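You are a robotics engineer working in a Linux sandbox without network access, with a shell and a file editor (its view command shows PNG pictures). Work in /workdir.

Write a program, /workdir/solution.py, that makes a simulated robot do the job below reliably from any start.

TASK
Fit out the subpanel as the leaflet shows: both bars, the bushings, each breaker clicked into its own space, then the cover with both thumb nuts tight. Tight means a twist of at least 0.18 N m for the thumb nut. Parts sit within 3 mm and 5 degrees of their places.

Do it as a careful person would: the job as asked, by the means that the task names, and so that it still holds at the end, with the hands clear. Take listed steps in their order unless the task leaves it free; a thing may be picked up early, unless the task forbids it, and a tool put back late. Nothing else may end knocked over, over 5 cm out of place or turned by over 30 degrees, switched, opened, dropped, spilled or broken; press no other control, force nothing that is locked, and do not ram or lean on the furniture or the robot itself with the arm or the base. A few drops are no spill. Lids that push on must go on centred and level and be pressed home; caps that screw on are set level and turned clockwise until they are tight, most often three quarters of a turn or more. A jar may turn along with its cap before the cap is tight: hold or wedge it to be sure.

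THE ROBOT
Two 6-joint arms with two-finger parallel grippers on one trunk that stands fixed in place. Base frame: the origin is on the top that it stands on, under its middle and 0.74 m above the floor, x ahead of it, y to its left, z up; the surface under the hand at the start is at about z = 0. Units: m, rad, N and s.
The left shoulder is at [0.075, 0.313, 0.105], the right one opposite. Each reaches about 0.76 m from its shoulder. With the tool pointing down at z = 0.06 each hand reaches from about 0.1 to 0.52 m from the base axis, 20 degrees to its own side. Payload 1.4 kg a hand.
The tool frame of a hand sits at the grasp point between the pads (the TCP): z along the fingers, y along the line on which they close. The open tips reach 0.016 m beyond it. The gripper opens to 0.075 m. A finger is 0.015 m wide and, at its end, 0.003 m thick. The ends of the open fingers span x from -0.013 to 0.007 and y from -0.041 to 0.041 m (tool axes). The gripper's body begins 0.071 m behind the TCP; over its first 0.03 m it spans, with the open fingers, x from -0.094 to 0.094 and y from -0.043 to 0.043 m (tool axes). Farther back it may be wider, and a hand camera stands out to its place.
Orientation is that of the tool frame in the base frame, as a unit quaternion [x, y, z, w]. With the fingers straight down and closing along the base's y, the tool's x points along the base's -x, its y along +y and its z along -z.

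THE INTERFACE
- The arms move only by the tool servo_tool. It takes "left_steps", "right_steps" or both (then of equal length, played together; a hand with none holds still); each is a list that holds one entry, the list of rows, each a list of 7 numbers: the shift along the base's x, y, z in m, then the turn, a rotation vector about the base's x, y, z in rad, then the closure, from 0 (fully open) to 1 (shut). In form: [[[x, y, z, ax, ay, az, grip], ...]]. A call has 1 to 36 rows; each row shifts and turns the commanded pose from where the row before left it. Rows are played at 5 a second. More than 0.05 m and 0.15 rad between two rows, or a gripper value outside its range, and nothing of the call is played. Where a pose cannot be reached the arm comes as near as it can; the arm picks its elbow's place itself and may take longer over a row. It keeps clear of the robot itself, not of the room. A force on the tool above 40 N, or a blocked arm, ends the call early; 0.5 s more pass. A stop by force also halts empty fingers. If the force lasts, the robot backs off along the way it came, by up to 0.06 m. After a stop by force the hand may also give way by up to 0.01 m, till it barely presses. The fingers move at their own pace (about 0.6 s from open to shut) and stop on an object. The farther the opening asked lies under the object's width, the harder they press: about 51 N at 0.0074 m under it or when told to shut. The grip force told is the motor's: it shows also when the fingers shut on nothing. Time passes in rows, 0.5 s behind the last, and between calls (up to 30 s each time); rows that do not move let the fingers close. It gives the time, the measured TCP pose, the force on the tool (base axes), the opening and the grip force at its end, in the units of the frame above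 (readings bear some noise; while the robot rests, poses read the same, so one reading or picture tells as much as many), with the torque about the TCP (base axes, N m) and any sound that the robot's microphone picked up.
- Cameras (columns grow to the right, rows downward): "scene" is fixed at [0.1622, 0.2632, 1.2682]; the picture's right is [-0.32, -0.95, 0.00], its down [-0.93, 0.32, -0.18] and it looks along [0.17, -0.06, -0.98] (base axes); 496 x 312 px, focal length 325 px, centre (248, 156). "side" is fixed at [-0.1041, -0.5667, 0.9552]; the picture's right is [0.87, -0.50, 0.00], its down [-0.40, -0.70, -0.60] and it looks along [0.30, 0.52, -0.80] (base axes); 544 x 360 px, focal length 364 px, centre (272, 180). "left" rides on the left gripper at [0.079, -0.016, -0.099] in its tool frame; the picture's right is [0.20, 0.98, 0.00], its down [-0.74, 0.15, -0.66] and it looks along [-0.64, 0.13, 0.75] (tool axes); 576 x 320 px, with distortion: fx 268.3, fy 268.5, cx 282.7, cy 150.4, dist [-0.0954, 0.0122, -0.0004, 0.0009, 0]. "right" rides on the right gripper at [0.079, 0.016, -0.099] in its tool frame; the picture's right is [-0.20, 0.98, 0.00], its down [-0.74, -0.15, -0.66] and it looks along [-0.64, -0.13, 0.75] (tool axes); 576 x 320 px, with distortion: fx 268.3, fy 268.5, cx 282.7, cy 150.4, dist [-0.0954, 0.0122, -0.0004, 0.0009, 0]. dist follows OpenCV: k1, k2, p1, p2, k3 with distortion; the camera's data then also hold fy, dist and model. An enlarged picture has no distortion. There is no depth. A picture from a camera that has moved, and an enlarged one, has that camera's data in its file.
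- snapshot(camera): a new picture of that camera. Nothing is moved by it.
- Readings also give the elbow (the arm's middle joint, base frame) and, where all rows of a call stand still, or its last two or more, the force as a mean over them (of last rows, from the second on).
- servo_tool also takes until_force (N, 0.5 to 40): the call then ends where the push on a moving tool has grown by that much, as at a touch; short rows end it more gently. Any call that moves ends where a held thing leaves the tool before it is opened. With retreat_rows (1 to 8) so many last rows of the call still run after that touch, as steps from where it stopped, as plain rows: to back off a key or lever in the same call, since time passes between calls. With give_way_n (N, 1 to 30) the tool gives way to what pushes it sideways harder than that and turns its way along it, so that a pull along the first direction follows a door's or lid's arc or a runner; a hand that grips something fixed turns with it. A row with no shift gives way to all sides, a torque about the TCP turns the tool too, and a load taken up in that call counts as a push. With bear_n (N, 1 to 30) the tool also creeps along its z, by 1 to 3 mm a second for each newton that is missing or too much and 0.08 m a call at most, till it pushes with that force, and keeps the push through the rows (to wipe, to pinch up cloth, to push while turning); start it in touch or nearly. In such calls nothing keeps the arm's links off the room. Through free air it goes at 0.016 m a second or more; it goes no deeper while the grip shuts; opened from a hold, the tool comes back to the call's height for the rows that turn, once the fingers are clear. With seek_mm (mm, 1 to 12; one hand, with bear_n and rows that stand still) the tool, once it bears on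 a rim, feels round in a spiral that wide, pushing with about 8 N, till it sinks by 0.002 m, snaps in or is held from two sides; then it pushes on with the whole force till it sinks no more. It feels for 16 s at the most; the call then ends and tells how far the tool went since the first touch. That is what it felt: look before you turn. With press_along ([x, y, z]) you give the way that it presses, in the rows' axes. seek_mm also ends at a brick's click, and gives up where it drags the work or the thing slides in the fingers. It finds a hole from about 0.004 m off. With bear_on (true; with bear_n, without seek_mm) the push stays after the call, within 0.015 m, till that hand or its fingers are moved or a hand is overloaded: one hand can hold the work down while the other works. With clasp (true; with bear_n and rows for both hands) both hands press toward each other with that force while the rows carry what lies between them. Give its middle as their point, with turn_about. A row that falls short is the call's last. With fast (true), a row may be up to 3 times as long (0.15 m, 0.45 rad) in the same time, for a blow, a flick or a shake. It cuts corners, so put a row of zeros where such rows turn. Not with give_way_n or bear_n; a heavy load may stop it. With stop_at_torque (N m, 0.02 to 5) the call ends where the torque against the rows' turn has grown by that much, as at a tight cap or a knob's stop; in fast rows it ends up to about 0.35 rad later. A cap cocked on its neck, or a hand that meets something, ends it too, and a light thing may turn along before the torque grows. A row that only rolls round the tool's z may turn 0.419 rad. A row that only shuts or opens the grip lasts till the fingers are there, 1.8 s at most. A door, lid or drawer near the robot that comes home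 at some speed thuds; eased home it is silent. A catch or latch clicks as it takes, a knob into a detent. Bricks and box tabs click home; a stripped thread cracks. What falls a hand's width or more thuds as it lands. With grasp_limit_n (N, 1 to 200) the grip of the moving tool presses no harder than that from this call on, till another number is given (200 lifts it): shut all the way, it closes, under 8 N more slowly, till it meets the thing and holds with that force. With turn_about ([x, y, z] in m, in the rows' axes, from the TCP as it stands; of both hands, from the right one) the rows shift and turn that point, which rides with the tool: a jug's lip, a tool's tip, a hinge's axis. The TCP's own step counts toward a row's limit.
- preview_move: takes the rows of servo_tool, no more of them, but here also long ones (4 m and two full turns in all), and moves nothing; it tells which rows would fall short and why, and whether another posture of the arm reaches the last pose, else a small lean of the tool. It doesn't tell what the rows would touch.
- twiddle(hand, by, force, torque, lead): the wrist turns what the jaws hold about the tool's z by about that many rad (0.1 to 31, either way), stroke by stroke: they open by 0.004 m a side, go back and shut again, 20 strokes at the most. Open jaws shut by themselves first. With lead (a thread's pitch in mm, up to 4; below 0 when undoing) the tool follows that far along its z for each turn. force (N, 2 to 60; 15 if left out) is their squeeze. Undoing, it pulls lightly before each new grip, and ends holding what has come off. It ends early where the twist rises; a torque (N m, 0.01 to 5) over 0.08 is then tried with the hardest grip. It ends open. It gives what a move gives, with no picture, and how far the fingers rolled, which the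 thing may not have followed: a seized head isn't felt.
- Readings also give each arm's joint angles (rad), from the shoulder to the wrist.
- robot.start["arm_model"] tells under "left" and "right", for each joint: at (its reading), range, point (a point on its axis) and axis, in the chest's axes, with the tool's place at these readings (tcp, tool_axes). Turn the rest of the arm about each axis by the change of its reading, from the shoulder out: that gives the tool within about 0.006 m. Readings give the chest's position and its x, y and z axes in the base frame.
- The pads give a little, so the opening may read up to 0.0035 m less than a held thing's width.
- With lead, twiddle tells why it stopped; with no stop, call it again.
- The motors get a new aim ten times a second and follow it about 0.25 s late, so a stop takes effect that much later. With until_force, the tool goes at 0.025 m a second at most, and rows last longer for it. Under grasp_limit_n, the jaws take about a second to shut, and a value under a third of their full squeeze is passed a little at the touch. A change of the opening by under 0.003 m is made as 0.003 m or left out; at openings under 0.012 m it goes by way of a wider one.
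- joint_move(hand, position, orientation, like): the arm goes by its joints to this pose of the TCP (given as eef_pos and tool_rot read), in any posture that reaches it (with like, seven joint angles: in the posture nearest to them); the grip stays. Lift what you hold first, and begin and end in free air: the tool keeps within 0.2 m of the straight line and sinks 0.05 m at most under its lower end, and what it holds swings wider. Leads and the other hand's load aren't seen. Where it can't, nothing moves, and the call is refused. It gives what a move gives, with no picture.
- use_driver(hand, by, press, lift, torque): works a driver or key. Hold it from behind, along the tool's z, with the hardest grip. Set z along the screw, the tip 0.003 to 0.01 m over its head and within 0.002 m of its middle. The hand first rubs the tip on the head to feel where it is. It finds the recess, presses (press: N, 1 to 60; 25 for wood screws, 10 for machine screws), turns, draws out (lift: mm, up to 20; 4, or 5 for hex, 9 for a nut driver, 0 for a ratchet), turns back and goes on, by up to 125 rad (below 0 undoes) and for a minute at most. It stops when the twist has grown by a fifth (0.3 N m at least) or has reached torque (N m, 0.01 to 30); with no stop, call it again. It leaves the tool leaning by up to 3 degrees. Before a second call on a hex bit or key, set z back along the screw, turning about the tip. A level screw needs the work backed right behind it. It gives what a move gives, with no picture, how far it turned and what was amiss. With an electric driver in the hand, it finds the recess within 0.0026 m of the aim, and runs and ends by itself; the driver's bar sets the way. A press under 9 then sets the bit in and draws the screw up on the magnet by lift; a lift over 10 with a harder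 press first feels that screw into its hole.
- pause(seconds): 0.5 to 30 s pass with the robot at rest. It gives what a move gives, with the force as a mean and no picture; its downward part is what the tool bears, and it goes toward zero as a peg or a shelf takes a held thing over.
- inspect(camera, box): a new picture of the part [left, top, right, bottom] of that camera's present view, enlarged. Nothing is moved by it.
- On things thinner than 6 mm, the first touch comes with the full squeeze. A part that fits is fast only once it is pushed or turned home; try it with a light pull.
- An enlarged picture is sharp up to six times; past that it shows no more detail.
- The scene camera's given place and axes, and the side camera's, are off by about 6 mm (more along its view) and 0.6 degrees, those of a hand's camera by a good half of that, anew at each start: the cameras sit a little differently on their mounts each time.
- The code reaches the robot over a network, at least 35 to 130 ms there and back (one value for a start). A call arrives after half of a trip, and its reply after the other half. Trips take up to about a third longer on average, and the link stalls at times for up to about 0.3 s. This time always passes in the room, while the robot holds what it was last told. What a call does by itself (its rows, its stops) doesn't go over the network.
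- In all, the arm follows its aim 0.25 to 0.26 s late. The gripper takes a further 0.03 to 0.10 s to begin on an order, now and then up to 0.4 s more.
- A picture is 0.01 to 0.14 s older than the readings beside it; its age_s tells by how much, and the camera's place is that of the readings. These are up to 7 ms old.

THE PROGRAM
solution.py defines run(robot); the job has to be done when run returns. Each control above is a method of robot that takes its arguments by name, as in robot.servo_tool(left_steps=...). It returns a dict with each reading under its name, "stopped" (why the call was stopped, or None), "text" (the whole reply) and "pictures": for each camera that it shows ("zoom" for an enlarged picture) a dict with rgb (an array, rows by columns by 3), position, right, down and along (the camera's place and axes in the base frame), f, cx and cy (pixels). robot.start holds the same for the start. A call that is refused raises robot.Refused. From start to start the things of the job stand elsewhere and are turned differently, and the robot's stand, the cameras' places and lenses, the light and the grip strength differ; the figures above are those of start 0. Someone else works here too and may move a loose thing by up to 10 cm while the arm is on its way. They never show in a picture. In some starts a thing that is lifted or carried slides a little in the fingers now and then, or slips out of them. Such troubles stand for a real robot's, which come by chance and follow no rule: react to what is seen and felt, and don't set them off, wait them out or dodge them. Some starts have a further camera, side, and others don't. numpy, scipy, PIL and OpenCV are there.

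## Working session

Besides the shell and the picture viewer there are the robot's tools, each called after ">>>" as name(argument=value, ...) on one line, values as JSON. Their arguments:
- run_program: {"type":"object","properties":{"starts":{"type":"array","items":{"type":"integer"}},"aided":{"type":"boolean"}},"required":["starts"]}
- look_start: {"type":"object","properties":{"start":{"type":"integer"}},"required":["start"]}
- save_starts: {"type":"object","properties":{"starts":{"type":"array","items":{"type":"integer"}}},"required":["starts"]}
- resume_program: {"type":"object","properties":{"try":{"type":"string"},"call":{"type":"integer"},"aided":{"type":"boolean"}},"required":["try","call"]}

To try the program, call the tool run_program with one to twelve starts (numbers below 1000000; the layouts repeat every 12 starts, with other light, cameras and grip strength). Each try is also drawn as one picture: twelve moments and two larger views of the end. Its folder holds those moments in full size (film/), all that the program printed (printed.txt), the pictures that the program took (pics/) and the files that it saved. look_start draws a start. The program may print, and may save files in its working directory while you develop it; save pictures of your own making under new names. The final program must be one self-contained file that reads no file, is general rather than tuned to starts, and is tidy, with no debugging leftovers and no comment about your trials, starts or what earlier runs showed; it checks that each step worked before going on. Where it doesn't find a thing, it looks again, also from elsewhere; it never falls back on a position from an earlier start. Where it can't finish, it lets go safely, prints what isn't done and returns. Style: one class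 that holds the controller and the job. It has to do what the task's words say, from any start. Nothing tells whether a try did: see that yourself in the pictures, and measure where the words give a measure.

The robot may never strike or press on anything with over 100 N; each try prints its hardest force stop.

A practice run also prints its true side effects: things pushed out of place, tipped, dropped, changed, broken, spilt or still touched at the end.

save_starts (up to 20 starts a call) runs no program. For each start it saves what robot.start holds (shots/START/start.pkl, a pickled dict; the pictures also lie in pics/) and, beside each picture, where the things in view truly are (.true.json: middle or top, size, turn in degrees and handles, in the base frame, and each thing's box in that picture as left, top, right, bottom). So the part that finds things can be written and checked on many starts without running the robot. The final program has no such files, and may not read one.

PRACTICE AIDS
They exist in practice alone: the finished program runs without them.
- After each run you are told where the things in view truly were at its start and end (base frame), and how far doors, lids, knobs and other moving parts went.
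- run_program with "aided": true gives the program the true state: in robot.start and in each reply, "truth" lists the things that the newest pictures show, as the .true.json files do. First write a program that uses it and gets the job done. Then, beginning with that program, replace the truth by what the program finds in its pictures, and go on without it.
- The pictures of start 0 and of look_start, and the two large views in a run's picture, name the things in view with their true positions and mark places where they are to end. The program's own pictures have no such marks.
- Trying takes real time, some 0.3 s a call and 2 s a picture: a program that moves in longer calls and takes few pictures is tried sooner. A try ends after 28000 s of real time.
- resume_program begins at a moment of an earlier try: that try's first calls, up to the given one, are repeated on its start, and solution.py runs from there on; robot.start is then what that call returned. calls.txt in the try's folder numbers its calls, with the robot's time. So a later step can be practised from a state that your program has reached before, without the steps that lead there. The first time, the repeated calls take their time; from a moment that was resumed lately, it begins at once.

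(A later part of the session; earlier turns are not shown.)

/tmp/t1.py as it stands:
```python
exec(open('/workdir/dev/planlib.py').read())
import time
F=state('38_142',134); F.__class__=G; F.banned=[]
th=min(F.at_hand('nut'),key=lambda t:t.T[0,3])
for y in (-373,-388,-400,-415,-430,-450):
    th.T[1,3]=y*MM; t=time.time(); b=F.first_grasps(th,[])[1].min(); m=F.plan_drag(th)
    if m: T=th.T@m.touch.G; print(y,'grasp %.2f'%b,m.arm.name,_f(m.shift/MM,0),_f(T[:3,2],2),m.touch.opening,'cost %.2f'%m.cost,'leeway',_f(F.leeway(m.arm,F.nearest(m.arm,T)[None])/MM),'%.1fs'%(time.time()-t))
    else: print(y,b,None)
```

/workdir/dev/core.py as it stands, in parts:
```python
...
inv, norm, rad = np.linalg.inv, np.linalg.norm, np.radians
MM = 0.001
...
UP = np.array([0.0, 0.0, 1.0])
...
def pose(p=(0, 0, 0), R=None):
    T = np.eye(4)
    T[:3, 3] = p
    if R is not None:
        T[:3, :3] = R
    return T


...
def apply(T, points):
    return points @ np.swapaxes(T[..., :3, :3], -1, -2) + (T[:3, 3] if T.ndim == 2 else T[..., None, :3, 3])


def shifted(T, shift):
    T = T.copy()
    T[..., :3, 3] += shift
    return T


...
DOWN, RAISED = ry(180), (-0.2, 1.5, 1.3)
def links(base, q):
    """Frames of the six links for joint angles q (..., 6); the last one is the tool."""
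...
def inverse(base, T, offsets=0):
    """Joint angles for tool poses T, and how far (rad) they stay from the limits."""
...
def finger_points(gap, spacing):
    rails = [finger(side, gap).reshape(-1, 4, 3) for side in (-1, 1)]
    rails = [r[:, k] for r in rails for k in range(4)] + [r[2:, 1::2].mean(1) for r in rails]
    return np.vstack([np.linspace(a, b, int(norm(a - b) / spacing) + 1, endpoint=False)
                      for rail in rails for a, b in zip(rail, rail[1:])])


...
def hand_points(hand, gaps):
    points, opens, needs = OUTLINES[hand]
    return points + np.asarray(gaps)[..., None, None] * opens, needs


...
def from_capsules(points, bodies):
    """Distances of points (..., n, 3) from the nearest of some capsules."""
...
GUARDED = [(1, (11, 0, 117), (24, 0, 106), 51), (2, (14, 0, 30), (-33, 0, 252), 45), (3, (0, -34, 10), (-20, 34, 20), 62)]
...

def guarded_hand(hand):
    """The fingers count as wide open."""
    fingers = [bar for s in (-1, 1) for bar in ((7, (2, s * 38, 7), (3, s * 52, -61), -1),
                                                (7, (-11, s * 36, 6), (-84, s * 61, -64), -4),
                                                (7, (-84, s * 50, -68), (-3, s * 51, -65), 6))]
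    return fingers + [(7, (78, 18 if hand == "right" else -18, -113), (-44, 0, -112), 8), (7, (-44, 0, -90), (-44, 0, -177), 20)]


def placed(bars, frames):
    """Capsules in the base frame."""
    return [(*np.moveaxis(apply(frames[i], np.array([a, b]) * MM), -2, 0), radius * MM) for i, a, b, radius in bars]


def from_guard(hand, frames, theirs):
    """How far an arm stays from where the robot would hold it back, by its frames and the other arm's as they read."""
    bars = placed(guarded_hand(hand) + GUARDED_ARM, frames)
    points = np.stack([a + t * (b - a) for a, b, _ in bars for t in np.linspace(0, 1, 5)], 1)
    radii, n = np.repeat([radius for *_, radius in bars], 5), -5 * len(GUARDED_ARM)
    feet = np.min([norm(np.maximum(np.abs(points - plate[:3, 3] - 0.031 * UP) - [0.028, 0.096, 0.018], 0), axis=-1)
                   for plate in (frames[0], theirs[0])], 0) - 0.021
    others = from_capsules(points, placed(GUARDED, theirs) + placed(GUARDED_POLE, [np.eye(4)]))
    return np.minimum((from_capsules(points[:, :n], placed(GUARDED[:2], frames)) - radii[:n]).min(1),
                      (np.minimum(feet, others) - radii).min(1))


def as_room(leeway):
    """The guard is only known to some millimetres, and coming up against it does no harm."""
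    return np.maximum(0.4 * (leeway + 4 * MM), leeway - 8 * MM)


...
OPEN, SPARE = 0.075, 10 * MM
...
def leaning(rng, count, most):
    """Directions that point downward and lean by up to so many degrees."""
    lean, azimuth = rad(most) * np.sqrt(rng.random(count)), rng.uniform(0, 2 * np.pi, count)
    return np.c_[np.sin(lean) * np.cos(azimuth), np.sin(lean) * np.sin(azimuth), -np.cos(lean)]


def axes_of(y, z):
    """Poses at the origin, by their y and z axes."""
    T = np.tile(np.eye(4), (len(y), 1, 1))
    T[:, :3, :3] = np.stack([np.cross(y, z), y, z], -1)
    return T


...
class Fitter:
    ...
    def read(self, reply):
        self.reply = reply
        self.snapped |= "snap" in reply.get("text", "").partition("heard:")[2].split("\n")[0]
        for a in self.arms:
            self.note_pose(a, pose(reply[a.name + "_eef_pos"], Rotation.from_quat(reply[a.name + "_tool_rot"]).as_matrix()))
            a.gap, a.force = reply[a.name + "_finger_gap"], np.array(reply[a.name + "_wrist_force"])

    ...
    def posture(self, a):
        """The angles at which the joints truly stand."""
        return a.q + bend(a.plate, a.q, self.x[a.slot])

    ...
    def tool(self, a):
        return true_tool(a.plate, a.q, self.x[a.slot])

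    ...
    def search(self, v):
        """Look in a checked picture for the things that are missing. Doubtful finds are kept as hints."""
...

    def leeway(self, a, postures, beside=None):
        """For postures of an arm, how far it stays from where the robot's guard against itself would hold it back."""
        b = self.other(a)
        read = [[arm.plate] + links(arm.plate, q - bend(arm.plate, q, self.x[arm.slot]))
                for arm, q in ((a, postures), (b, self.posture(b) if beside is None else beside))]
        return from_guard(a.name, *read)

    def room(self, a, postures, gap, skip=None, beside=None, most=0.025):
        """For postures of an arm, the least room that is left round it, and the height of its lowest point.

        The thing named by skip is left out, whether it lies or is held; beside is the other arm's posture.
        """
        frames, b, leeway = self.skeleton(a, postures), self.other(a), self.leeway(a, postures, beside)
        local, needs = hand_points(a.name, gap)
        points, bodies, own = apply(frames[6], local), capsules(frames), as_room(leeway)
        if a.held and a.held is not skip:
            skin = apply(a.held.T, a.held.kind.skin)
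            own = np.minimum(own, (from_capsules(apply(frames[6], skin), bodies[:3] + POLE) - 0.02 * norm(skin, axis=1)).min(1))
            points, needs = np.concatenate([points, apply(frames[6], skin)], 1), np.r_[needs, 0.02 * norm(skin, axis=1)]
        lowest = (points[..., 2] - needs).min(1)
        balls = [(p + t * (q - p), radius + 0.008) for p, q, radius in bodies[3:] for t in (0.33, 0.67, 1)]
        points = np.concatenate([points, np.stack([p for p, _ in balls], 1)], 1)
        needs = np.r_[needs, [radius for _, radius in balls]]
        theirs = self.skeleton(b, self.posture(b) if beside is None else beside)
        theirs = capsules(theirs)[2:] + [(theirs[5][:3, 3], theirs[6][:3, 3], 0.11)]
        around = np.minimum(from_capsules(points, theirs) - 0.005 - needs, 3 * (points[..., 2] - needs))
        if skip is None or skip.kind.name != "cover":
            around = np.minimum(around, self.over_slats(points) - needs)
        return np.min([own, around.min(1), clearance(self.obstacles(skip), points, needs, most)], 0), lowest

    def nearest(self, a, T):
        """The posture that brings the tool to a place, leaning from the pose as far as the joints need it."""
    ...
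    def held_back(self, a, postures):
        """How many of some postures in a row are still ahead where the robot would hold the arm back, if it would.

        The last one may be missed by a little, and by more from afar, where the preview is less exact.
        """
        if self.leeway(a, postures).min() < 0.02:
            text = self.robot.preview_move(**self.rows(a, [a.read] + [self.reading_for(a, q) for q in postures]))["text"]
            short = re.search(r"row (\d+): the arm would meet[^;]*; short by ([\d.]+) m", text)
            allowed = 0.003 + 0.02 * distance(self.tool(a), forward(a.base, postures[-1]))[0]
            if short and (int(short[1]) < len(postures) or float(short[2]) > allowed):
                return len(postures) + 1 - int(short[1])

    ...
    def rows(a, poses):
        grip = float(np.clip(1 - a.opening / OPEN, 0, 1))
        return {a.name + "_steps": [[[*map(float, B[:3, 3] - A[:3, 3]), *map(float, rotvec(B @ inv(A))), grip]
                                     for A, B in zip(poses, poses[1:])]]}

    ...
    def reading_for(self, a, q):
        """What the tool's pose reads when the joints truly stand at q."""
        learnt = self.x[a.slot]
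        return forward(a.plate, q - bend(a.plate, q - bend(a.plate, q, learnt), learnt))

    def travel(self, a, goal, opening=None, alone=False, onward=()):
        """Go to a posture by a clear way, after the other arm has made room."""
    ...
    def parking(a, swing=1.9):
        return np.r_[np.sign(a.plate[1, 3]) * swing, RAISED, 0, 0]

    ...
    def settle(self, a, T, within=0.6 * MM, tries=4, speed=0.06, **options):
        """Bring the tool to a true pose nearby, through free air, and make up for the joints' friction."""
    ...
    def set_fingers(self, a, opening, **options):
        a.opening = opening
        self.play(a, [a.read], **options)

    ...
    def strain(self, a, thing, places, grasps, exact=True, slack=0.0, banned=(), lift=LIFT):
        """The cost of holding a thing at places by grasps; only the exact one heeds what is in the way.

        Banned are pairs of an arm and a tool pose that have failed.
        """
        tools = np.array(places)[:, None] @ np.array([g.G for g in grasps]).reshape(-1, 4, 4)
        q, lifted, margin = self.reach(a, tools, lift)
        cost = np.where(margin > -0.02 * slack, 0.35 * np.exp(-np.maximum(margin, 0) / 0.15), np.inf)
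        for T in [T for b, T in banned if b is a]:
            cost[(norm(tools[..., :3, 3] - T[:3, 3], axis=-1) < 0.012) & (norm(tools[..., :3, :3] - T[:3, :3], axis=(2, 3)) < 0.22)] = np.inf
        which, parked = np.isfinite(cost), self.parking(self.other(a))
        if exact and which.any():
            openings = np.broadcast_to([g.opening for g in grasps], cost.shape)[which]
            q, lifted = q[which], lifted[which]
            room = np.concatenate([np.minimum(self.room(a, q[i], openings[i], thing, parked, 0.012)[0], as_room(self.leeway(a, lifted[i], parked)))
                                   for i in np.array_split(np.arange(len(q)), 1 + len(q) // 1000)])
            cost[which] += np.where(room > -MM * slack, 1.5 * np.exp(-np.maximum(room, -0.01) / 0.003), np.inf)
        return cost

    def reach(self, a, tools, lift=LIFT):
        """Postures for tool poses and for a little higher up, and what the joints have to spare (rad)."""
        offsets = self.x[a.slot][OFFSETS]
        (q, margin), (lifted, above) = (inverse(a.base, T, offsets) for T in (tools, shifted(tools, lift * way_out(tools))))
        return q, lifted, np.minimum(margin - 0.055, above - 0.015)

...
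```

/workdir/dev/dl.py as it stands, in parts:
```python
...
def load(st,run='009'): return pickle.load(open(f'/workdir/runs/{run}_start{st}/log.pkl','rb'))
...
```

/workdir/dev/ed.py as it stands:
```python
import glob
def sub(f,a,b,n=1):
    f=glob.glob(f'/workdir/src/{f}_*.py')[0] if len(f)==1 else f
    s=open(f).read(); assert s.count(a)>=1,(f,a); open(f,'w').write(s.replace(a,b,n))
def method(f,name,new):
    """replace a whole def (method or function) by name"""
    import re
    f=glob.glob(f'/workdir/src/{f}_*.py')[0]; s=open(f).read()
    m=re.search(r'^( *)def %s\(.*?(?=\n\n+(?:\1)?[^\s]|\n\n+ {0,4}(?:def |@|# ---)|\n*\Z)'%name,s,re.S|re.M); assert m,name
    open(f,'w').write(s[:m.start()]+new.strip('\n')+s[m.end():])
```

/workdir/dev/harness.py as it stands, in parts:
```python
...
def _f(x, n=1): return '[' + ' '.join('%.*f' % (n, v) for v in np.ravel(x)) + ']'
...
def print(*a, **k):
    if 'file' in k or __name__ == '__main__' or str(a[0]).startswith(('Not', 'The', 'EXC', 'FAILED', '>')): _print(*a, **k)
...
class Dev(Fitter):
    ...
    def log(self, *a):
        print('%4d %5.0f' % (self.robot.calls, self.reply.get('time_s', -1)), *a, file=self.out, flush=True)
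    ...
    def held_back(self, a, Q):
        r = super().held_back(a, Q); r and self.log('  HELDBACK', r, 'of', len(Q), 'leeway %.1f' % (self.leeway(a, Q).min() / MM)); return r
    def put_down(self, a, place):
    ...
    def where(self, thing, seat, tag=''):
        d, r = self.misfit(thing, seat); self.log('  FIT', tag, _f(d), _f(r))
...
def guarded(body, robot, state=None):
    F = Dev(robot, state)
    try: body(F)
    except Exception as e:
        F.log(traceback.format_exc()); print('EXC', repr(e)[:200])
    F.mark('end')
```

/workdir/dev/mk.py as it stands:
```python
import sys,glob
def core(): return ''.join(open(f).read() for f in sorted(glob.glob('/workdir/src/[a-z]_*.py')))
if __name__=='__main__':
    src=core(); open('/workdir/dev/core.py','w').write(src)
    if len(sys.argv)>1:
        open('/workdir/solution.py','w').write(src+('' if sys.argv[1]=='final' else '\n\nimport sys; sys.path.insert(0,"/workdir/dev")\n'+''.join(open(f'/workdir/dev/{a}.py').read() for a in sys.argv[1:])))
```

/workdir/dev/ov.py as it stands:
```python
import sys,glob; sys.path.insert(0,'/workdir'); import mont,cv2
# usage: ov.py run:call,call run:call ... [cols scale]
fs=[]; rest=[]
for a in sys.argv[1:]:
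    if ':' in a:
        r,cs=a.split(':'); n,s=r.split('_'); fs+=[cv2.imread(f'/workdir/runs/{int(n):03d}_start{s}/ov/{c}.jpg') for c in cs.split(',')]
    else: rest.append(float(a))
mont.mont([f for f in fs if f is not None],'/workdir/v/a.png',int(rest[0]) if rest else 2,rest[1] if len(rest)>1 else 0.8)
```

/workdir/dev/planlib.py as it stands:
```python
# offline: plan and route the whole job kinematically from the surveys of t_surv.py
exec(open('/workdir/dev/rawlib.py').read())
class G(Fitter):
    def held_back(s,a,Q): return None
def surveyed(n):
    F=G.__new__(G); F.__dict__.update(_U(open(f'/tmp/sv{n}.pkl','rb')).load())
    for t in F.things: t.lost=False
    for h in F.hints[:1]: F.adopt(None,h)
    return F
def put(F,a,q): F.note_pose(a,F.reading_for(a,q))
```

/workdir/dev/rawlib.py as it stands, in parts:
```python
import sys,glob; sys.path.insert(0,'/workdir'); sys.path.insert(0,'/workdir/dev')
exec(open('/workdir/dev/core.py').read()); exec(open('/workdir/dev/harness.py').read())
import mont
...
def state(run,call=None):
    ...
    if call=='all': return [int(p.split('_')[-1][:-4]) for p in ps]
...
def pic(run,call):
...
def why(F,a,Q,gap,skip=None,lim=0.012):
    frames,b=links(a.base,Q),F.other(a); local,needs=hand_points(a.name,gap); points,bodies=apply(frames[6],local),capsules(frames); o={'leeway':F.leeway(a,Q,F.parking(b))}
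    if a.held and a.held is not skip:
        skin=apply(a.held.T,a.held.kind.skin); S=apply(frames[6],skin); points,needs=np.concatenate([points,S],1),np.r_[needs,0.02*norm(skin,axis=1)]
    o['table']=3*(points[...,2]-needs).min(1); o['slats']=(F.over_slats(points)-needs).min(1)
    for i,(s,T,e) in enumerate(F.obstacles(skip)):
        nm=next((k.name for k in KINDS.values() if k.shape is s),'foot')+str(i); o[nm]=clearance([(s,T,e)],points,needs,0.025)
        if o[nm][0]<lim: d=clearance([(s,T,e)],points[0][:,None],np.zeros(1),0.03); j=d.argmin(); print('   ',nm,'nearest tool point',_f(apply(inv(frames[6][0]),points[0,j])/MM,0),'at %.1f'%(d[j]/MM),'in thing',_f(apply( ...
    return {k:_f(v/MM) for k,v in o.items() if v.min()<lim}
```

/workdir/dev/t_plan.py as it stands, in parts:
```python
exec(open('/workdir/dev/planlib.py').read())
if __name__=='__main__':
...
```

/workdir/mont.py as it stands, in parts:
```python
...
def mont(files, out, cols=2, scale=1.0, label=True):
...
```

```bash
cd /workdir/dev; python3 - <<'E'
from ed import *
method('e','guarded_hand','''
def guarded_hand(hand):
    """First come the parts that move with the fingers, as they stand when these are wide open."""
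    fingers = [bar for s in (-1, 1) for bar in ((7, (2, s * 38, 7), (3, s * 52, -61), -1), (7, (-11, s * 36, 6), (-84, s * 61, -64), -4))]
    return fingers + [(7, (-84, s * 50, -68), (-3, s * 51, -65), 6) for s in (-1, 1)] \\
        + [(7, (78, 18 if hand == "right" else -18, -113), (-44, 0, -112), 8), (7, (-44, 0, -90), (-44, 0, -177), 20)]
''')
sub('e','def from_guard(hand, frames, theirs):','def from_guard(hand, gaps, frames, theirs):')
sub('e','''    radii, n = np.repeat(''','''    points[:, :20] += np.repeat([1, -1], 10)[:, None] * (frames[7][:, :3, 1] * (OPEN - np.asarray(gaps))[..., None] / 2)[:, None]
    radii, n = np.repeat(''')
sub('g','def leeway(self, a, postures, beside=None):','def leeway(self, a, postures, gap, beside=None):')
sub('g','return from_guard(a.name, *read)','return from_guard(a.name, gap, *read)')
sub('g','self.leeway(a, postures, beside)','self.leeway(a, postures, gap, beside)')
sub('g','if self.leeway(a, postures).min() < 0.02:','if self.leeway(a, postures, a.gap).min() < 0.02:')
sub('g','as_room(self.leeway(a, lifted[i], parked)))','\n                                              as_room(self.leeway(a, lifted[i], openings[i], parked)))')
sub('g','0.012)[0], \n','0.012)[0],\n')
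sub('/workdir/dev/harness.py','self.leeway(a, Q).min()','self.leeway(a, Q, a.gap).min()')
sub('/workdir/dev/rawlib.py','F.leeway(a,Q,F.parking(b))','F.leeway(a,Q,gap,F.parking(b))')
E
cat > x7.py <<'E'
def body(F):
    a=F.arms[1]; F.travel(F.arms[0],F.parking(F.arms[0]),alone=True); rng=np.random.default_rng(0); out=[]
    F.travel(a,F.nearest(a,pose([0.19,-0.38,0.14])@DOWN))
    for gap in (0.0,0.036):
        F.set_fingers(a,gap); F.settle(a,F.tool(a)); n=0
        while n<170:
            z=leaning(rng,1,45); y=np.cross(z,rng.normal(size=(1,3))); T=axes_of(y/norm(y),z)[0]; T[:3,3]=[rng.uniform(0.10,0.16),rng.uniform(-0.43,-0.33),rng.uniform(0.015,0.05)]
            q,l,m=F.reach(a,T[None])
            if m[0]<0: continue
            d=rng.normal(size=3)*0.3+[0.7,0,0.5]; d/=norm(d)
            Q=np.array([F.nearest(a,shifted(T,h*MM*d)) for h in np.arange(36,-1,-2)]); lee=F.leeway(a,Q,gap)
            if not(lee[0]>0.012 and lee[-1]<-0.004): continue
            pre=np.linspace(F.posture(a),Q[0],9)[1:-1]
            if F.leeway(a,pre,gap).min()<0.012: continue
            n+=1; txt=F.robot.preview_move(**F.rows(a,[a.read]+[F.reading_for(a,q) for q in np.vstack([pre,Q])]))['text']
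            s=re.search(r"row (\d+): the arm would meet[^;]*; short by ([\d.]+) m", txt)
            out.append((gap,Q,lee,s and int(s[1])-8,s and float(s[2]),[F.reading_for(a,q) for q in Q]))
    pickle.dump(out,open('gap.pkl','wb'))
    for gap in (0.0,0.036):
        e=[o[2][max(o[3],0)]+o[4] for o in out if o[0]==gap and o[3] is not None]; print('>',gap,len(e),_f(np.percentile(e,[0,5,25,50,75,95,100])/MM), 'passed',_f(np.percentile([o[2].min() for o in out if o[0]==gap and o[3] is None] or [0],[0,25,50,100])/MM))
def run(robot): guarded(body,robot,'/workdir/runs/033_start142/state_105.pkl')
E
python3 mk.py harness x7; grep -n "leeway(" core.py | cut -c1-150
```

```text
1426:    def leeway(self, a, postures, gap, beside=None):
1438:        frames, b, leeway = self.skeleton(a, postures), self.other(a), self.leeway(a, postures, gap, beside)
1488:        if self.leeway(a, postures, a.gap).min() < 0.02:
1629:                                              as_room(self.leeway(a, lifted[i], openings[i], parked)))
```

>>> resume_program(try="033_start142", call=105)

```text
start 142: the program ran to its end; ended at 300 s after 344 calls; force stops 0; side effects: none; picture: runs/041_start142/film.png
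truly, at the start (base frame, m): neutral bar middle [0.352, 0.245, 0.008], turned 142.0 degrees; ground bar middle [0.574, -0.039, 0.008], turned -7.0 degrees; cable bushing middle [0.511, 0.014, 0.013], turned 105.0 degrees; cable bushing middle [0.42, -0.367, 0.013], turned -109.0 degrees; cable bushing middle [0.449, -0.287, 0.013], turned 121.0 degrees; subpanel cover middle [0.235, 0.011, 0.02], turned -167.0 degrees; orange double breaker middle [0.212, -0.808, 0.025], turned -131.0 degrees; yellow breaker middle [0.292, -0.503, 0.012], turned 175.0 degrees; white breaker middle [0.396, -0.644, 0.012], turned 84.0 degrees; blue breaker middle [0.296, -0.595, 0.012], turned 98.0 degrees; yellow breaker middle [0.355, -0.799, 0.012], turned -64.0 degrees; yellow breaker middle [0.117, -0.697, 0.012], turned 175.0 degrees; white breaker middle [0.099, -0.557, 0.012], turned -104.0 degrees; thumb nut middle [0.123, -0.373, 0.008], turned 149.0 degrees; thumb nut middle [0.43, -0.487, 0.008], turned 102.0 degrees
truly, at the end (base frame, m): neutral bar middle [0.352, 0.245, 0.008], turned 142.0 degrees; ground bar middle [0.574, -0.039, 0.008], turned -7.0 degrees; cable bushing middle [0.511, 0.014, 0.013], turned 105.0 degrees; cable bushing middle [0.42, -0.367, 0.013], turned -109.0 degrees; cable bushing middle [0.449, -0.287, 0.013], turned 121.0 degrees; subpanel cover middle [0.235, 0.011, 0.02], turned -167.0 degrees; orange double breaker middle [0.212, -0.808, 0.025], turned -131.0 degrees; yellow breaker middle [0.292, -0.503, 0.012], turned 175.0 degrees; white breaker middle [0.396, -0.644, 0.012], turned 84.0 degrees; blue breaker middle [0.296, -0.595, 0.012], turned 98.0 degrees; yellow breaker middle [0.355, -0.799, 0.012], turned -64.0 degrees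; yellow breaker middle [0.117, -0.697, 0.012], turned 175.0 degrees; white breaker middle [0.099, -0.557, 0.012], turned -104.0 degrees; thumb nut middle [0.123, -0.373, 0.008], turned 149.0 degrees; thumb nut middle [0.43, -0.487, 0.008], turned 102.0 degrees; leaflet middle [0.625, -0.305, 0.133], turned -85.0 degrees
> 0.0 32 [-11.7 -10.1 -6.2 -1.0 1.1 5.5 6.1] passed [-19.6 -12.2 -9.1 -4.2]
> 0.036 40 [-13.7 -8.4 -6.2 -2.7 0.2 4.8 6.6] passed [-20.0 -12.8 -9.3 -4.1]
```

```bash
cd /workdir/dev; cat t_foot.py | cut -c1-260; ls -la ../runs/03[3-6]*/*.pkl | grep -v "state\|moves"; ls ../runs/0[12]*/*.pkl | grep -v "state\|moves" | tail
```

```text
exec(open('/workdir/dev/rawlib.py').read())
ims=[]
for run in ('027_start12','027_start43'):
    calls=[l.split()[0] for l in open(f'/workdir/runs/{run}/log.txt') if 'PIC scene' in l]
    v=raw(f'/workdir/runs/{run}/raw/{calls[0]}.pkl'); w=raw(f'/workdir/runs/{run}/raw/{calls[1]}.pkl')
    # refine the scene camera by the true places
    pairs=[]
    for k,T,*_ in w.d.things:
        tr=[t for t in w.d.truth or [] if k.name in t['name'].replace('double ','')]
        if tr and k.name!='leaflet':
            c=apply(T,k.shape.centre); t=min(tr,key=lambda t:norm(c-t['centre']))
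            if norm(c-t['centre'])<.04: pairs.append((pixels(w,c),np.array(t['centre'])))
    uv,P=map(np.array,zip(*pairs)); T0=w.T.copy()
    def res(x): w.T=T0@twist(x); return np.r_[(pixels(w,P)-uv).ravel(),x/np.repeat([.02,.02],3)]
    r=least_squares(res,np.zeros(6),loss='soft_l1'); res(r.x); v.T=w.T; print(len(P),np.abs(r.fun).mean())
    im=draw(v,[(FOOT,pose([.06,y,0])) for y in (.3,-.3)],1,(0,0,255))
    for y in (.3,-.3):
        cv2.polylines(im,[np.round(pixels(v,np.array([[.06+a*.038,y+b*.102,.008] for a,b in((1,1),(1,-1),(-1,-1),(-1,1))]))).astype(np.int32)],True,(0,0,255),1)
        u=pixels(v,np.array([.06,y,0])).astype(int); ims.append(cv2.resize(cv2.getRectSubPix(im,(300,240),tuple(map(float,u))),None,fx=1.6,fy=1.6))
mont.mont(ims,'/workdir/v/a.png',2,1)
-rw-r--r-- 1 agent agent 511219 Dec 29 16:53 ../runs/036_start142/near.pkl
```

```bash
cd /workdir/dev; ls /tmp/*.py | head -30; cat > /tmp/t2.py <<'E'
exec(open('/workdir/dev/planlib.py').read())
F=state('41_142',state('41_142','all')[-1]); a=F.arms[1]
G_=pickle.load(open('/workdir/runs/041_start142/gap.pkl','rb'))
def parts(T,gap):
    bars=placed(guarded_hand('right'),[None]*7+[T[None]]); pts=np.stack([p+t*(q-p) for p,q,_ in bars for t in np.linspace(0,1,5)],1)
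    pts[:,:20]+=np.repeat([1,-1],10)[:,None]*(T[:3,1]*(OPEN-gap)/2); r=np.repeat([r for *_,r in bars],5)
    d=norm(np.maximum(np.abs(pts-a.plate[:3,3]-0.031*UP)-[0.028,0.096,0.018],0),axis=-1)[0]-0.021-r
    return d.argmin(),d.min(),pts[0,d.argmin()]-a.plate[:3,3]
import collections
for g in (0,0.036):
  for passed in (True,False):
    c=collections.defaultdict(list)
    for gap,Q,lee,row,short,R in G_:
        if gap==g and (row is None)==passed:
            k=len(Q)-1 if passed else max(row,0); i,d,p=parts(R[k],gap); c[(int(i//5%2) if i<20 else int(i//5),int(i%5),bool(abs(d-lee[k])<5e-4))].append(np.r_[lee[k],p]/MM)
    print(g,passed,{k:(len(v),_f(np.median(v,0),0)) for k,v in c.items() if len(v)>2})
E
python3 /tmp/t2.py
```

```text
/tmp/a.py
/tmp/e.py
/tmp/e1.py
/tmp/e2.py
/tmp/e3.py
/tmp/e4.py
/tmp/e5.py
/tmp/n1.py
/tmp/n2.py
/tmp/n3.py
/tmp/n4.py
/tmp/n5.py
/tmp/n6.py
/tmp/n7.py
/tmp/n8.py
/tmp/n9.py
/tmp/st.py
/tmp/t.py
/tmp/t1.py
/tmp/z.py
0 True {(0, 0, True): (36, '[-9 36 -98 23]'), (0, 0, False): (34, '[-9 60 -67 29]'), (5, 4, False): (15, '[-10 60 -27 87]'), (1, 1, False): (4, '[-13 49 -105 54]'), (0, 2, False): (8, '[-10 51 -106 60]'), (0, 1, False): (10, '[-12 51 -92 54]'), (4, 4, False): (3, '[-16 61 -118 86]'), (1, 2, False): (4, '[-11 66 -80 64]'), (0, 2, True): (3, '[-7 40 -99 42]')}
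0 False {(1, 1, True): (3, '[-5 40 -94 28]'), (0, 0, True): (10, '[-10 35 -96 27]'), (0, 1, True): (3, '[-6 42 -83 47]'), (0, 2, True): (5, '[-3 36 -101 55]')}
0.036 True {(0, 0, True): (56, '[-10 34 -98 30]'), (0, 0, False): (30, '[-9 61 -61 29]'), (0, 2, True): (4, '[-5 42 -92 45]'), (0, 2, False): (11, '[-8 59 -65 61]'), (0, 1, False): (10, '[-11 63 -82 52]'), (0, 1, True): (9, '[-9 36 -101 46]'), (1, 1, False): (4, '[-9 59 -85 57]')}
0.036 False {(0, 0, True): (12, '[-5 41 -82 33]'), (1, 1, True): (4, '[-7 37 -90 53]'), (1, 0, True): (5, '[-5 40 -95 40]'), (0, 0, False): (4, '[-9 53 -93 39]'), (0, 1, True): (4, '[-10 34 -101 42]')}
```

```bash
cd /workdir/dev; cat > /tmp/t2.py <<'E'
exec(open('/workdir/dev/planlib.py').read())
F=state('41_142',state('41_142','all')[-1]); a=F.arms[1]; b=F.arms[0]
G_=pickle.load(open('/workdir/runs/041_start142/gap.pkl','rb')); N=pickle.load(open('/workdir/runs/036_start142/near.pkl','rb'))
rows=[]  # gap, q(read), target (mm), kind 0 equality / 1 at least
for gap,Q,lee,row,short,R in G_:
    qs=inverse(a.plate,np.array(R))[0]
    if row is None: rows+=[(gap,qs[k],-3,1) for k in (-1,-3,-6)]
    elif row>=0: rows+=[(gap,qs[row],-short/MM,0)]
for f,T,q,_,_,rs,txt in N:
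    qr=inverse(a.plate,F.reading_for(a,q))[0]; m=re.search(r'row (\d+): the arm would meet[^;]*; short by ([\d.]+)',txt)
    if 'short' not in txt: rows.append((OPEN,qr,-3,1))
    elif m and m[1]=='12': rows.append((OPEN,qr,-float(m[2])/MM,0))
gap,Q,tg,kd=map(np.array,zip(*rows)); print(len(Q),[( (gap==g).sum(),((gap==g)&(kd==0)).sum()) for g in (0,.036,OPEN)])
fr=[a.plate]+links(a.plate,Q); th=[b.plate]+links(b.plate,b.q)
def lee(x,detail=False):
    fing=[bar for s in (-1,1) for bar in ((7,(x[0],s*x[1],x[2]),(x[3],s*x[4],x[5]),x[6]),(7,(x[7],s*x[8],x[9]),(x[10],s*x[11],x[12]),x[13]))]
    bars=placed(fing+guarded_hand('right')[4:],fr); pts=np.stack([p+t*(q-p) for p,q,_ in bars for t in np.linspace(0,1,5)],1)
    pts[:,:20]+=np.repeat([1,-1],10)[:,None]*(fr[7][:,:3,1]*(OPEN-gap)[:,None]/2*x[14]/10)[:,None]; r=np.repeat([r for *_,r in bars],5)
    e=np.abs(pts-a.plate[:3,3]-x[15]*MM*UP)-np.array(x[16:19])*MM
    d=norm(np.maximum(e,0),axis=-1)+np.minimum(e.max(-1),0)-x[19]*MM-r
    g=[(1,(x[20],0,x[21]),(x[22],0,x[23]),x[24]),GUARDED[1]]
    o=from_capsules(pts,placed(g,fr))-r
    if detail: return d.min(1)/MM,o.min(1)/MM,d.argmin(1),o.argmin(1)
    return np.minimum(d.min(1),o.min(1))/MM
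x0=np.array([2,38,7,3,52,-61,-1,-11,36,6,-84,61,-64,-4,10,31,28,96,18,21,11,117,24,106,51.])
def res(x):
    e=lee(x)-tg; return np.r_[np.where(kd==1,np.minimum(e,0),e),(x-x0)/12]
def rep(x):
    e=res(x)[:len(Q)]
    for g in (0,.036,OPEN): print(g,'eq',_f(np.percentile(e[(gap==g)&(kd==0)],[0,10,50,90,100])),'pass',_f(np.percentile(e[(gap==g)&(kd==1)],[0,5,10,25])))
rep(x0); best=min((least_squares(res,x0+np.random.default_rng(i).normal(size=25)*3*(i>0),loss='soft_l1',f_scale=1.5,max_nfev=40) for i in range(4)),key=lambda r:r.cost); print(_f(best.x,0),best.cost); rep(best.x)
d,o,i,j=lee(best.x,True); print('foot-limited eq',((d<o)&(kd==0)).sum(),'link-limited',((d>=o)&(kd==0)).sum())
E
python3 /tmp/t2.py
```

```text
1143 [(np.int64(446), np.int64(32)), (np.int64(430), np.int64(40)), (np.int64(267), np.int64(205))]
0 eq [-11.5 -8.4 -1.0 4.0 6.2] pass [-16.5 -12.3 -10.2 -6.4]
0.036 eq [-13.5 -6.7 -2.7 1.8 6.7] pass [-17.7 -11.8 -10.3 -6.6]
0.075 eq [-8.7 -4.4 -0.9 4.0 10.7] pass [-9.5 -7.3 -6.0 -3.4]
[14 32 1 36 63 -56 -5 -12 43 8 -58 76 -66 5 12 41 40 103 28 -3 7 114 21 91 39] 1392.3057989735605
0 eq [-4.8 -2.0 3.2 7.1 21.1] pass [-14.4 -6.6 -4.2 0.0]
0.036 eq [-4.8 -3.5 1.9 6.9 11.7] pass [-13.1 -4.9 -2.6 0.0]
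0.075 eq [-3.1 -1.7 0.4 3.5 10.2] pass [-4.5 -3.2 -2.4 -1.3]
foot-limited eq 235 link-limited 42
```

```bash
cd /workdir/dev; cat > /tmp/t3.py <<'E'
exec(open('/tmp/t2.py').read().split('def lee')[0])
loc,_=hand_points('right',gap); nf=len(finger_points(1e-6,0.009)); P=apply(fr[7],loc[:,:-6]); zl=loc[0,:-6,2]; xl=loc[0,:-6,0]
def lee(x,detail=False):
    e=np.abs(P-a.plate[:3,3]-[x[0]*MM,0,0])-np.array(x[1:4])*MM
    m=(x[4]+x[5]*(0.016-zl)/0.08+x[11]*(-xl)/0.09)*MM
    d=norm(np.maximum(e,0),axis=-1)+np.minimum(e.max(-1),0)-m
    o=from_capsules(P,placed([(1,(x[6],0,x[7]),(x[8],0,x[9]),x[10]),(2,(14,0,30),(-33,0,252),x[12])],fr))-m
    return np.minimum(d.min(1),o.min(1))/MM
x0=np.array([0,38,102,66,0,0,11,117,24,106,45,0,40.])
def res(x):
    e=lee(x)-tg; return np.r_[np.where(kd==1,np.minimum(e,0),e),(x-x0)/12]
def rep(x):
    e=res(x)[:len(Q)]
    for g in (0,.036,OPEN): print(g,'eq',_f(np.percentile(e[(gap==g)&(kd==0)],[0,10,50,90,100])),'pass',_f(np.percentile(e[(gap==g)&(kd==1)],[0,5,10,25])))
rep(x0); best=min((least_squares(res,x0+np.random.default_rng(i).normal(size=13)*3*(i>0),loss='soft_l1',f_scale=1.5,max_nfev=30) for i in range(3)),key=lambda r:r.cost); print(_f(best.x,0),best.cost); rep(best.x)
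print([ (o[3],o[4]) for o in G_ if o[3] is not None][:40])
E
python3 /tmp/t3.py
```

```text
1143 [(np.int64(446), np.int64(32)), (np.int64(430), np.int64(40)), (np.int64(267), np.int64(205))]
0 eq [-8.0 -4.4 -0.8 9.0 37.8] pass [-11.0 -6.1 -3.9 -0.3]
0.036 eq [-6.7 -4.2 -2.0 5.5 32.5] pass [-14.7 -7.9 -5.7 -1.6]
0.075 eq [-9.6 -6.6 -2.7 2.3 8.7] pass [-10.5 -8.8 -7.4 -5.6]
[21 42 127 90 -30 5 14 110 14 84 68 3 40] 1256.8724446037602
0 eq [-2.2 -1.4 2.8 13.9 32.7] pass [-6.3 -1.0 0.0 0.0]
0.036 eq [-5.0 -1.4 2.5 9.2 32.1] pass [-10.2 -3.2 -0.3 0.0]
0.075 eq [-5.9 -3.1 0.7 5.5 10.8] pass [-8.2 -5.4 -4.4 -2.8]
[(18, 0.003), (16, 0.004), (13, 0.005), (14, 0.003), (14, 0.003), (10, 0.005), (18, 0.004), (13, 0.005), (17, 0.004), (15, 0.003), (18, 0.003), (17, 0.004), (11, 0.004), (17, 0.004), (16, 0.005), (10, 0.003), (18, 0.004), (11, 0.004), (16, 0.005), (17, 0.004), (10, 0.005), (8, 0.005), (15, 0.004), (17, 0.004), (14, 0.003), (17, 0.004), (17, 0.004), (17, 0.005), (18, 0.003), (18, 0.003), (18, 0.003), (13, 0.005), (14, 0.003), (12, 0.004), (15, 0.004), (18, 0.004), (16, 0.004), (11, 0.003), (10, 0.004), (12, 0.005)]
```

```bash
cd /workdir/dev; cat > /tmp/t3.py <<'E'
exec(open('/tmp/t2.py').read().split('rep(x0)')[0])
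for name,free in (('foot',[15,16,17,18,19]),('foot+link',[15,16,17,18,19,24]),('foot+link+tips',[15,16,17,18,19,24,0,1,2,6,7,8,9,13])):
    def full(y): x=x0.copy(); x[free]=y; return x
    r=min((least_squares(lambda y:res(full(y)),x0[free]+np.random.default_rng(i).normal(size=len(free))*3*(i>0),loss='soft_l1',f_scale=1.5,max_nfev=30) for i in range(3)),key=lambda r:r.cost)
    print(name,_f(r.x,0),'%.0f'%r.cost); rep(full(r.x))
E
python3 /tmp/t3.py; python3 mk.py; sed -i "s/F=state('38_142',134)/F=state('38_142',134)/; s/F.leeway(m.arm,F.nearest(m.arm,T)\[None\])/F.leeway(m.arm,F.nearest(m.arm,T)[None],m.touch.opening)/" /tmp/t1.py; python3 /tmp/t1.py
```

```text
1143 [(np.int64(446), np.int64(32)), (np.int64(430), np.int64(40)), (np.int64(267), np.int64(205))]
foot [47 8 77 -25 51] 3379
0 eq [-10.7 -1.4 1.7 4.4 6.2] pass [-16.5 -11.9 -9.2 -5.4]
0.036 eq [-13.5 -5.5 2.5 6.4 11.6] pass [-14.2 -9.8 -7.9 -4.1]
0.075 eq [-4.4 -2.3 0.8 4.9 13.7] pass [-4.1 -3.2 -3.1 -2.1]
foot+link [47 8 76 -26 52 37] 1745
0 eq [-3.9 -0.7 2.3 4.5 20.1] pass [-14.4 -6.9 -4.2 0.0]
0.036 eq [-4.8 0.1 3.0 7.0 11.4] pass [-13.1 -7.7 -4.8 -0.0]
0.075 eq [-4.4 -2.3 0.8 4.9 13.7] pass [-4.2 -3.3 -3.2 -2.2]
foot+link+tips [50 -1 70 -53 60 36 -1 39 2 18 -5 42 19 14] 1516
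0 eq [-3.0 -2.1 1.4 4.1 20.7] pass [-14.4 -6.4 -3.8 0.0]
0.036 eq [-4.8 -0.8 2.5 6.5 8.2] pass [-13.1 -6.5 -4.1 0.0]
0.075 eq [-4.0 -2.1 0.6 4.2 10.4] pass [-4.9 -4.4 -3.5 -2.4]
-373 grasp inf right [-26 -97 0] [-0.04 -0.07 -1.00] 0.0 cost 3.10 leeway [3.4] 4.5s
-388 grasp inf right [-26 -97 0] [-0.10 -0.18 -0.98] 0.0 cost 2.79 leeway [2.6] 4.0s
-400 grasp inf right [-0 -100 0] [-0.04 0.24 -0.97] 0.0 cost 2.11 leeway [6.7] 4.0s
-415 grasp 1.25 right [26 -97 0] [-0.06 0.20 -0.98] 0.0 cost 1.60 leeway [16.9] 4.3s
-430 grasp 0.54 right [50 -87 0] [0.16 -0.02 -0.99] 0.0 cost 1.35 leeway [21.4] 4.3s
-450 grasp 0.08 right [50 -87 0] [0.01 -0.05 -1.00] 0.0 cost 1.09 leeway [28.6] 4.5s
```

```bash
cd /workdir; grep "obs .* H\|obs bo \|TAKE\|PUT\|FIT" runs/039_start144/log.txt | awk '$1>=112 && $1<=165' | cut -c1-150 | head -30; python3 dev/ov.py 39_144:140,145,158,171 2 0.8
```

```text
 119   172   obs grba H True n226 m0.63 s2 [0.2 1.2 -0.9][-7.7 1.6 -0.6]  true-err [1 -4 3] tilt 88
 119   172 PUT [520 367 0]
 121   181   obs bo T True n184 m0.72 s1 [-0.9 0.8 0.7][-0.2 0.0 -0.1]  
 122   181   obs grba H True n220 m0.58 s2 [0.1 -0.2 0.0][-0.0 1.5 -0.4]  true-err [-4 -1 2] tilt 90
 129   188 TAKE ground bar left axis 1  lean 10 [520 365 0]
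 131   196   obs bo T True n721 m0.88 s1 [-0.4 -0.6 -0.1][0.1 0.0 -0.2]  
 140   204   obs grba H True n237 m0.49 s3 [-0.8 1.3 -0.6][-0.5 0.6 -0.1]  true-err [-2 -3 1] tilt 90
 142   208   obs bo T True n1135 m0.76 s0 [-0.1 -0.4 -0.2][-0.0 -0.0 0.0]  
 142   208   obs grba H True n243 m0.61 s3 [-0.5 1.1 -0.3][0.6 -0.0 0.1]  true-err [-3 -4 2] tilt 90
 144   211   FIT lined [0.7 -0.2 14.3] [0.0 -0.3 -0.0]
 145   211   obs bo T True n1068 m0.77 s0 [0.2 0.0 -0.1][0.0 -0.0 0.1]  
 145   211   obs grba H True n243 m0.60 s2 [-0.4 0.5 -0.2][0.6 0.2 0.2]  true-err [-3 -4 2] tilt 90
 150   216   obs bo T True n1067 m0.76 s3 [-0.4 -0.7 -0.0][-0.0 0.0 -0.0]  
 150   216   obs grba H True n242 m0.58 s1 [-0.3 0.3 -0.0][0.7 0.2 0.2]  true-err [-4 -3 2] tilt 90
 153   218   obs bo T True n1069 m0.78 s0 [0.0 -0.1 0.1][-0.1 -0.0 0.1]  
 153   218   obs grba H True n249 m0.60 s1 [-0.2 0.6 0.6][0.5 0.1 0.1]  true-err [-3 -3 2] tilt 90
 158   222   obs bo T True n1074 m0.77 s2 [0.3 0.5 -0.0][-0.0 0.0 0.2]  
 158   222   obs grba H True n246 m0.59 s1 [-0.2 0.6 0.6][0.7 0.1 0.1]  true-err [-3 -3 2] tilt 90
 163   226   obs bo T True n1069 m0.76 s2 [-0.1 -0.6 0.4][-0.0 -0.0 -0.1]  
 163   226   obs grba H True n246 m0.59 s0 [-0.2 0.5 0.5][0.6 0.1 0.1]  true-err [-3 -4 2] tilt 90
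```

```bash
cd /workdir; grep "obs grba\|TAKE\|PUT\|in hand\|STEP" runs/039_start144/log.txt | awk '$1>=70 && $1<=140' | cut -c1-150 | tail -22; grep " mv " runs/039_start144/log.txt | awk '$1>=108 && $1<=119' | cut -c1-170
```

```text
  79   137   in hand vs grasp [0.1 -0.1 -0.1][-0.0 -0.2 0.1]
  97   154 STEP fitting the ground bar
 106   154   obs grba T True n371 m0.91 s0 [0.1 0.0 -0.2][-0.1 -0.1 -0.0] j2.18 sh1.00 true-err [-3 -3 1] tilt 0
 106   154 TAKE ground bar left axis 1 odd lean 13 [593 418 -0]
 109   163   obs grba T True n327 m0.81 s8 [4.0 -0.7 0.9][-0.2 -0.3 -0.6] j1.97 sh0.95 true-err [0 -3 1] tilt 0
 110   163   obs grba T True n331 m0.74 s1 [0.2 -0.2 -0.5][-0.3 0.2 -0.1]  true-err [0 -3 1] tilt 0
 119   172   obs grba H True n226 m0.63 s2 [0.2 1.2 -0.9][-7.7 1.6 -0.6]  true-err [1 -4 3] tilt 88
 119   172 PUT [520 367 0]
 122   181   obs grba H True n220 m0.58 s2 [0.1 -0.2 0.0][-0.0 1.5 -0.4]  true-err [-4 -1 2] tilt 90
 129   188 TAKE ground bar left axis 1  lean 10 [520 365 0]
 131   196   obs grba T True n371 m0.66 s1 [1.7 -1.4 0.0][-0.0 0.0 0.6] j1.76 sh1.00 true-err [-2 -2 2] tilt 90
 132   196   obs grba T True n371 m0.59 s1 [-0.2 0.0 0.3][0.3 -0.1 -0.1]  true-err [-2 -2 2] tilt 90
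 140   204   obs grba H True n237 m0.49 s3 [-0.8 1.3 -0.6][-0.5 0.6 -0.1]  true-err [-2 -3 1] tilt 90
 140   204   in hand vs grasp [1.2 -0.1 0.6][0.1 -0.3 -0.0]
 108   163   mv l 1 [594.9 425.1 63.3] miss [-0.3 0.0 -0.7][0.0 0.2 -0.0] F [2 1 1] gap 24.0    
 111   165   mv l 2 [607.7 426.0 46.6] miss [8.3 1.8 5.4][0.4 -2.1 0.0] F [-4 -0 -2] gap 24.0  {'until_force': 22}  
 112   166   mv l 1 [597.0 425.0 38.2] miss [-2.1 0.9 -3.8][-0.1 0.7 0.1] F [5 1 0] gap 24.0  {'until_force': 22}  
 113   167   mv l 2 [598.5 424.1 31.6] miss [-0.7 -0.1 5.7][0.5 -0.0 -0.1] F [5 -1 5] gap 24.3  {'until_force': 20}  
 114   168   mv l 1 [595.4 423.5 19.8] miss [-3.6 -0.6 -6.4][-0.5 1.0 0.0] F [5 -1 2] gap 24.0  {'until_force': 20}  
 115   169   mv l 1 [596.9 424.0 19.8] miss [-2.1 -0.1 -0.2][-0.3 0.4 0.0] F [5 0 2] gap 24.0    
 116   170   mv l 1 [600.3 423.7 20.6] miss [1.2 -0.5 0.9][-0.1 -0.2 -0.1] F [-5 -0 -1] gap 24.0    
 117   171   mv l 1 [601.1 423.3 21.6] miss [0.8 -0.4 1.0][-0.1 -0.1 0.3] F [-5 -1 1] gap 14.4    
 118   172   mv l 2 [599.7 422.5 46.9] miss [-1.0 -0.7 -4.3][-0.0 0.1 0.0] F [-4 0 -2] gap 14.4    
```

```bash
cd /workdir; cat > /tmp/t.py <<'E'
exec(open('/workdir/dev/rawlib.py').read())
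ims=[pic('39_144',c).rgb[...,::-1] for c in (110,119,132,140)]
mont.mont(ims,'/workdir/v/a.png',2,1)
E
python3 /tmp/t.py; for f in runs/03[39]*/log.txt; do grep -A14 "TAKE .* bar" $f | grep " mv " | grep -o "gap 1[0-9].[0-9]" | sort | uniq | tr '\n' ' '; echo; done
```

```text
gap 13.1 gap 13.3 
gap 13.0 
gap 12.6 gap 13.1 
gap 13.1 gap 13.6 
gap 13.3 
gap 13.1 gap 14.4 
gap 13.3 
gap 13.0 gap 13.1 gap 13.3 
gap 13.3 
gap 12.9 gap 13.3 
```

View /workdir/v/a.png

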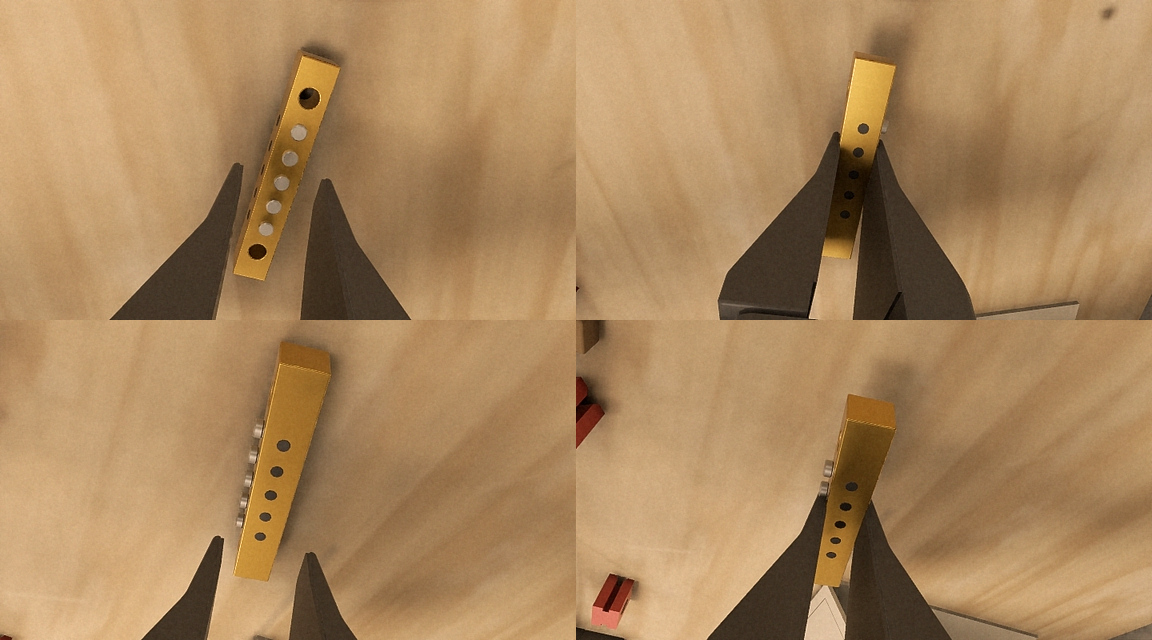

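```bash
cd /workdir; cat > /tmp/t.py <<'E'
import glob,re,collections
tot=collections.Counter(); dr=collections.Counter(); per=[]
for f in sorted(glob.glob('/workdir/runs/0[23]*/log.txt')):
    cur=None; s=''
    for l in open(f):
        m=re.search(r'TAKE (.*) (left|right) axis (\d) (odd)? lean (\d+)',l)
        if m: pend=(m[1].split()[-1] if 'orange' not in m[1] else 'orange',m[3],m[4] or '')
        if 'in hand vs grasp' in l: cur=pend; tot[cur]+=1; s+=cur[0][:2]+cur[1]+' '
        if cur and ('DROP' in l or 'has left the fingers' in l): dr[cur]+=1; s=s[:-1]+'! '; cur=None
        if cur and 'SLID' in l: s=s[:-1]+'~ '
    if len(s)>40: per.append(f.split('/')[3][:3]+f.split('/')[3][9:]+' '+s.replace('br','k').replace('ba','b').replace('bu','u').replace('or','O'))
print({k:(dr[k],v) for k,v in sorted(tot.items())})
print('\n'.join(p for p in per if '!' in p or '~' in p)); print(len(per))
E
python3 /tmp/t.py
```

```text
{('bar', '1', ''): (0, 36), ('bar', '1', 'odd'): (1, 9), ('breaker', '0', ''): (9, 204), ('breaker', '1', ''): (0, 2), ('breaker', '2', 'odd'): (2, 30), ('bushing', '0', ''): (0, 19), ('bushing', '1', ''): (1, 42), ('cover', '0', ''): (1, 20), ('nut', '1', ''): (3, 30), ('orange', '0', ''): (6, 44), ('orange', '2', 'odd'): (0, 4)}
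02712 b1 b1 u1 u1 u1 O0 O0 O0 k0 k0 k2 k0 k0 k2 k0 k0 k0 k0~ k0 k0 
028108 b1 b1 u1 u1 u1 O0 O0 O0 k0 k0 k2 k0 k0 k2! k2 k0 k0 k0 k0 k2 k0 k0 co0 
028111 b1 b1~ b1 u1 u1! u1 O0 O0 k0 k0 k0 k0 k0 k0 k2 k0 k0 k2 k0 k0 k2 k0 k0 co0 nu1 nu1! 
028115 b1 b1 u1 u1 u1 u1 O0 O0 k0 k0 k0 k0 k0! k0 k0 k0 k0 k0 k0 k0 k0 k0 
028116 b1! b1 b1 u1 u1 u1 O2 O0 O0 k0 k0 k0! k0! k1 k0 co0 nu1 nu1 
033138 b1 b1 u1 u0 u0 O2 O0 O0 k0~ k0 k0 k0 k0 k0 k0 k0 k0 k2 k0 k0 k0 k0 k0 co0 nu1 nu1~ nu1~ nu1 
033141 b1 b1 b1 u1 u1 u0 u1 O0 O0 k0 k0 k0 k0 k0 k0 k0 k0 k2 k0 k0 k0 k0 k0 co0~ co0 co0 co0 
039144 b1 b1 u1 u1 u1 u1 O0! O0 O0~! O0 k0! k0 k0 k2 k0 k0 k2 k0 k0 k0 k0~ k0 k0 k0 k0! k2~! k0 k0 co0! nu1 nu1! nu1! nu1 nu1 nu1~ 
039148 b1 b1 b1 u0 u0 u1 O0! O0 O0 k0 k0 k0 k0 k0 k0 k0 k0! k1 k0 k2 k0 k0~ k2 k0 k0 co0 nu1 nu1 
039153 b1 b1 u1 u0 u0 u1 O0 O0! O0! O0! k0 k0 k0! k0 k0 k0 k0 k0 k0! 
17
```

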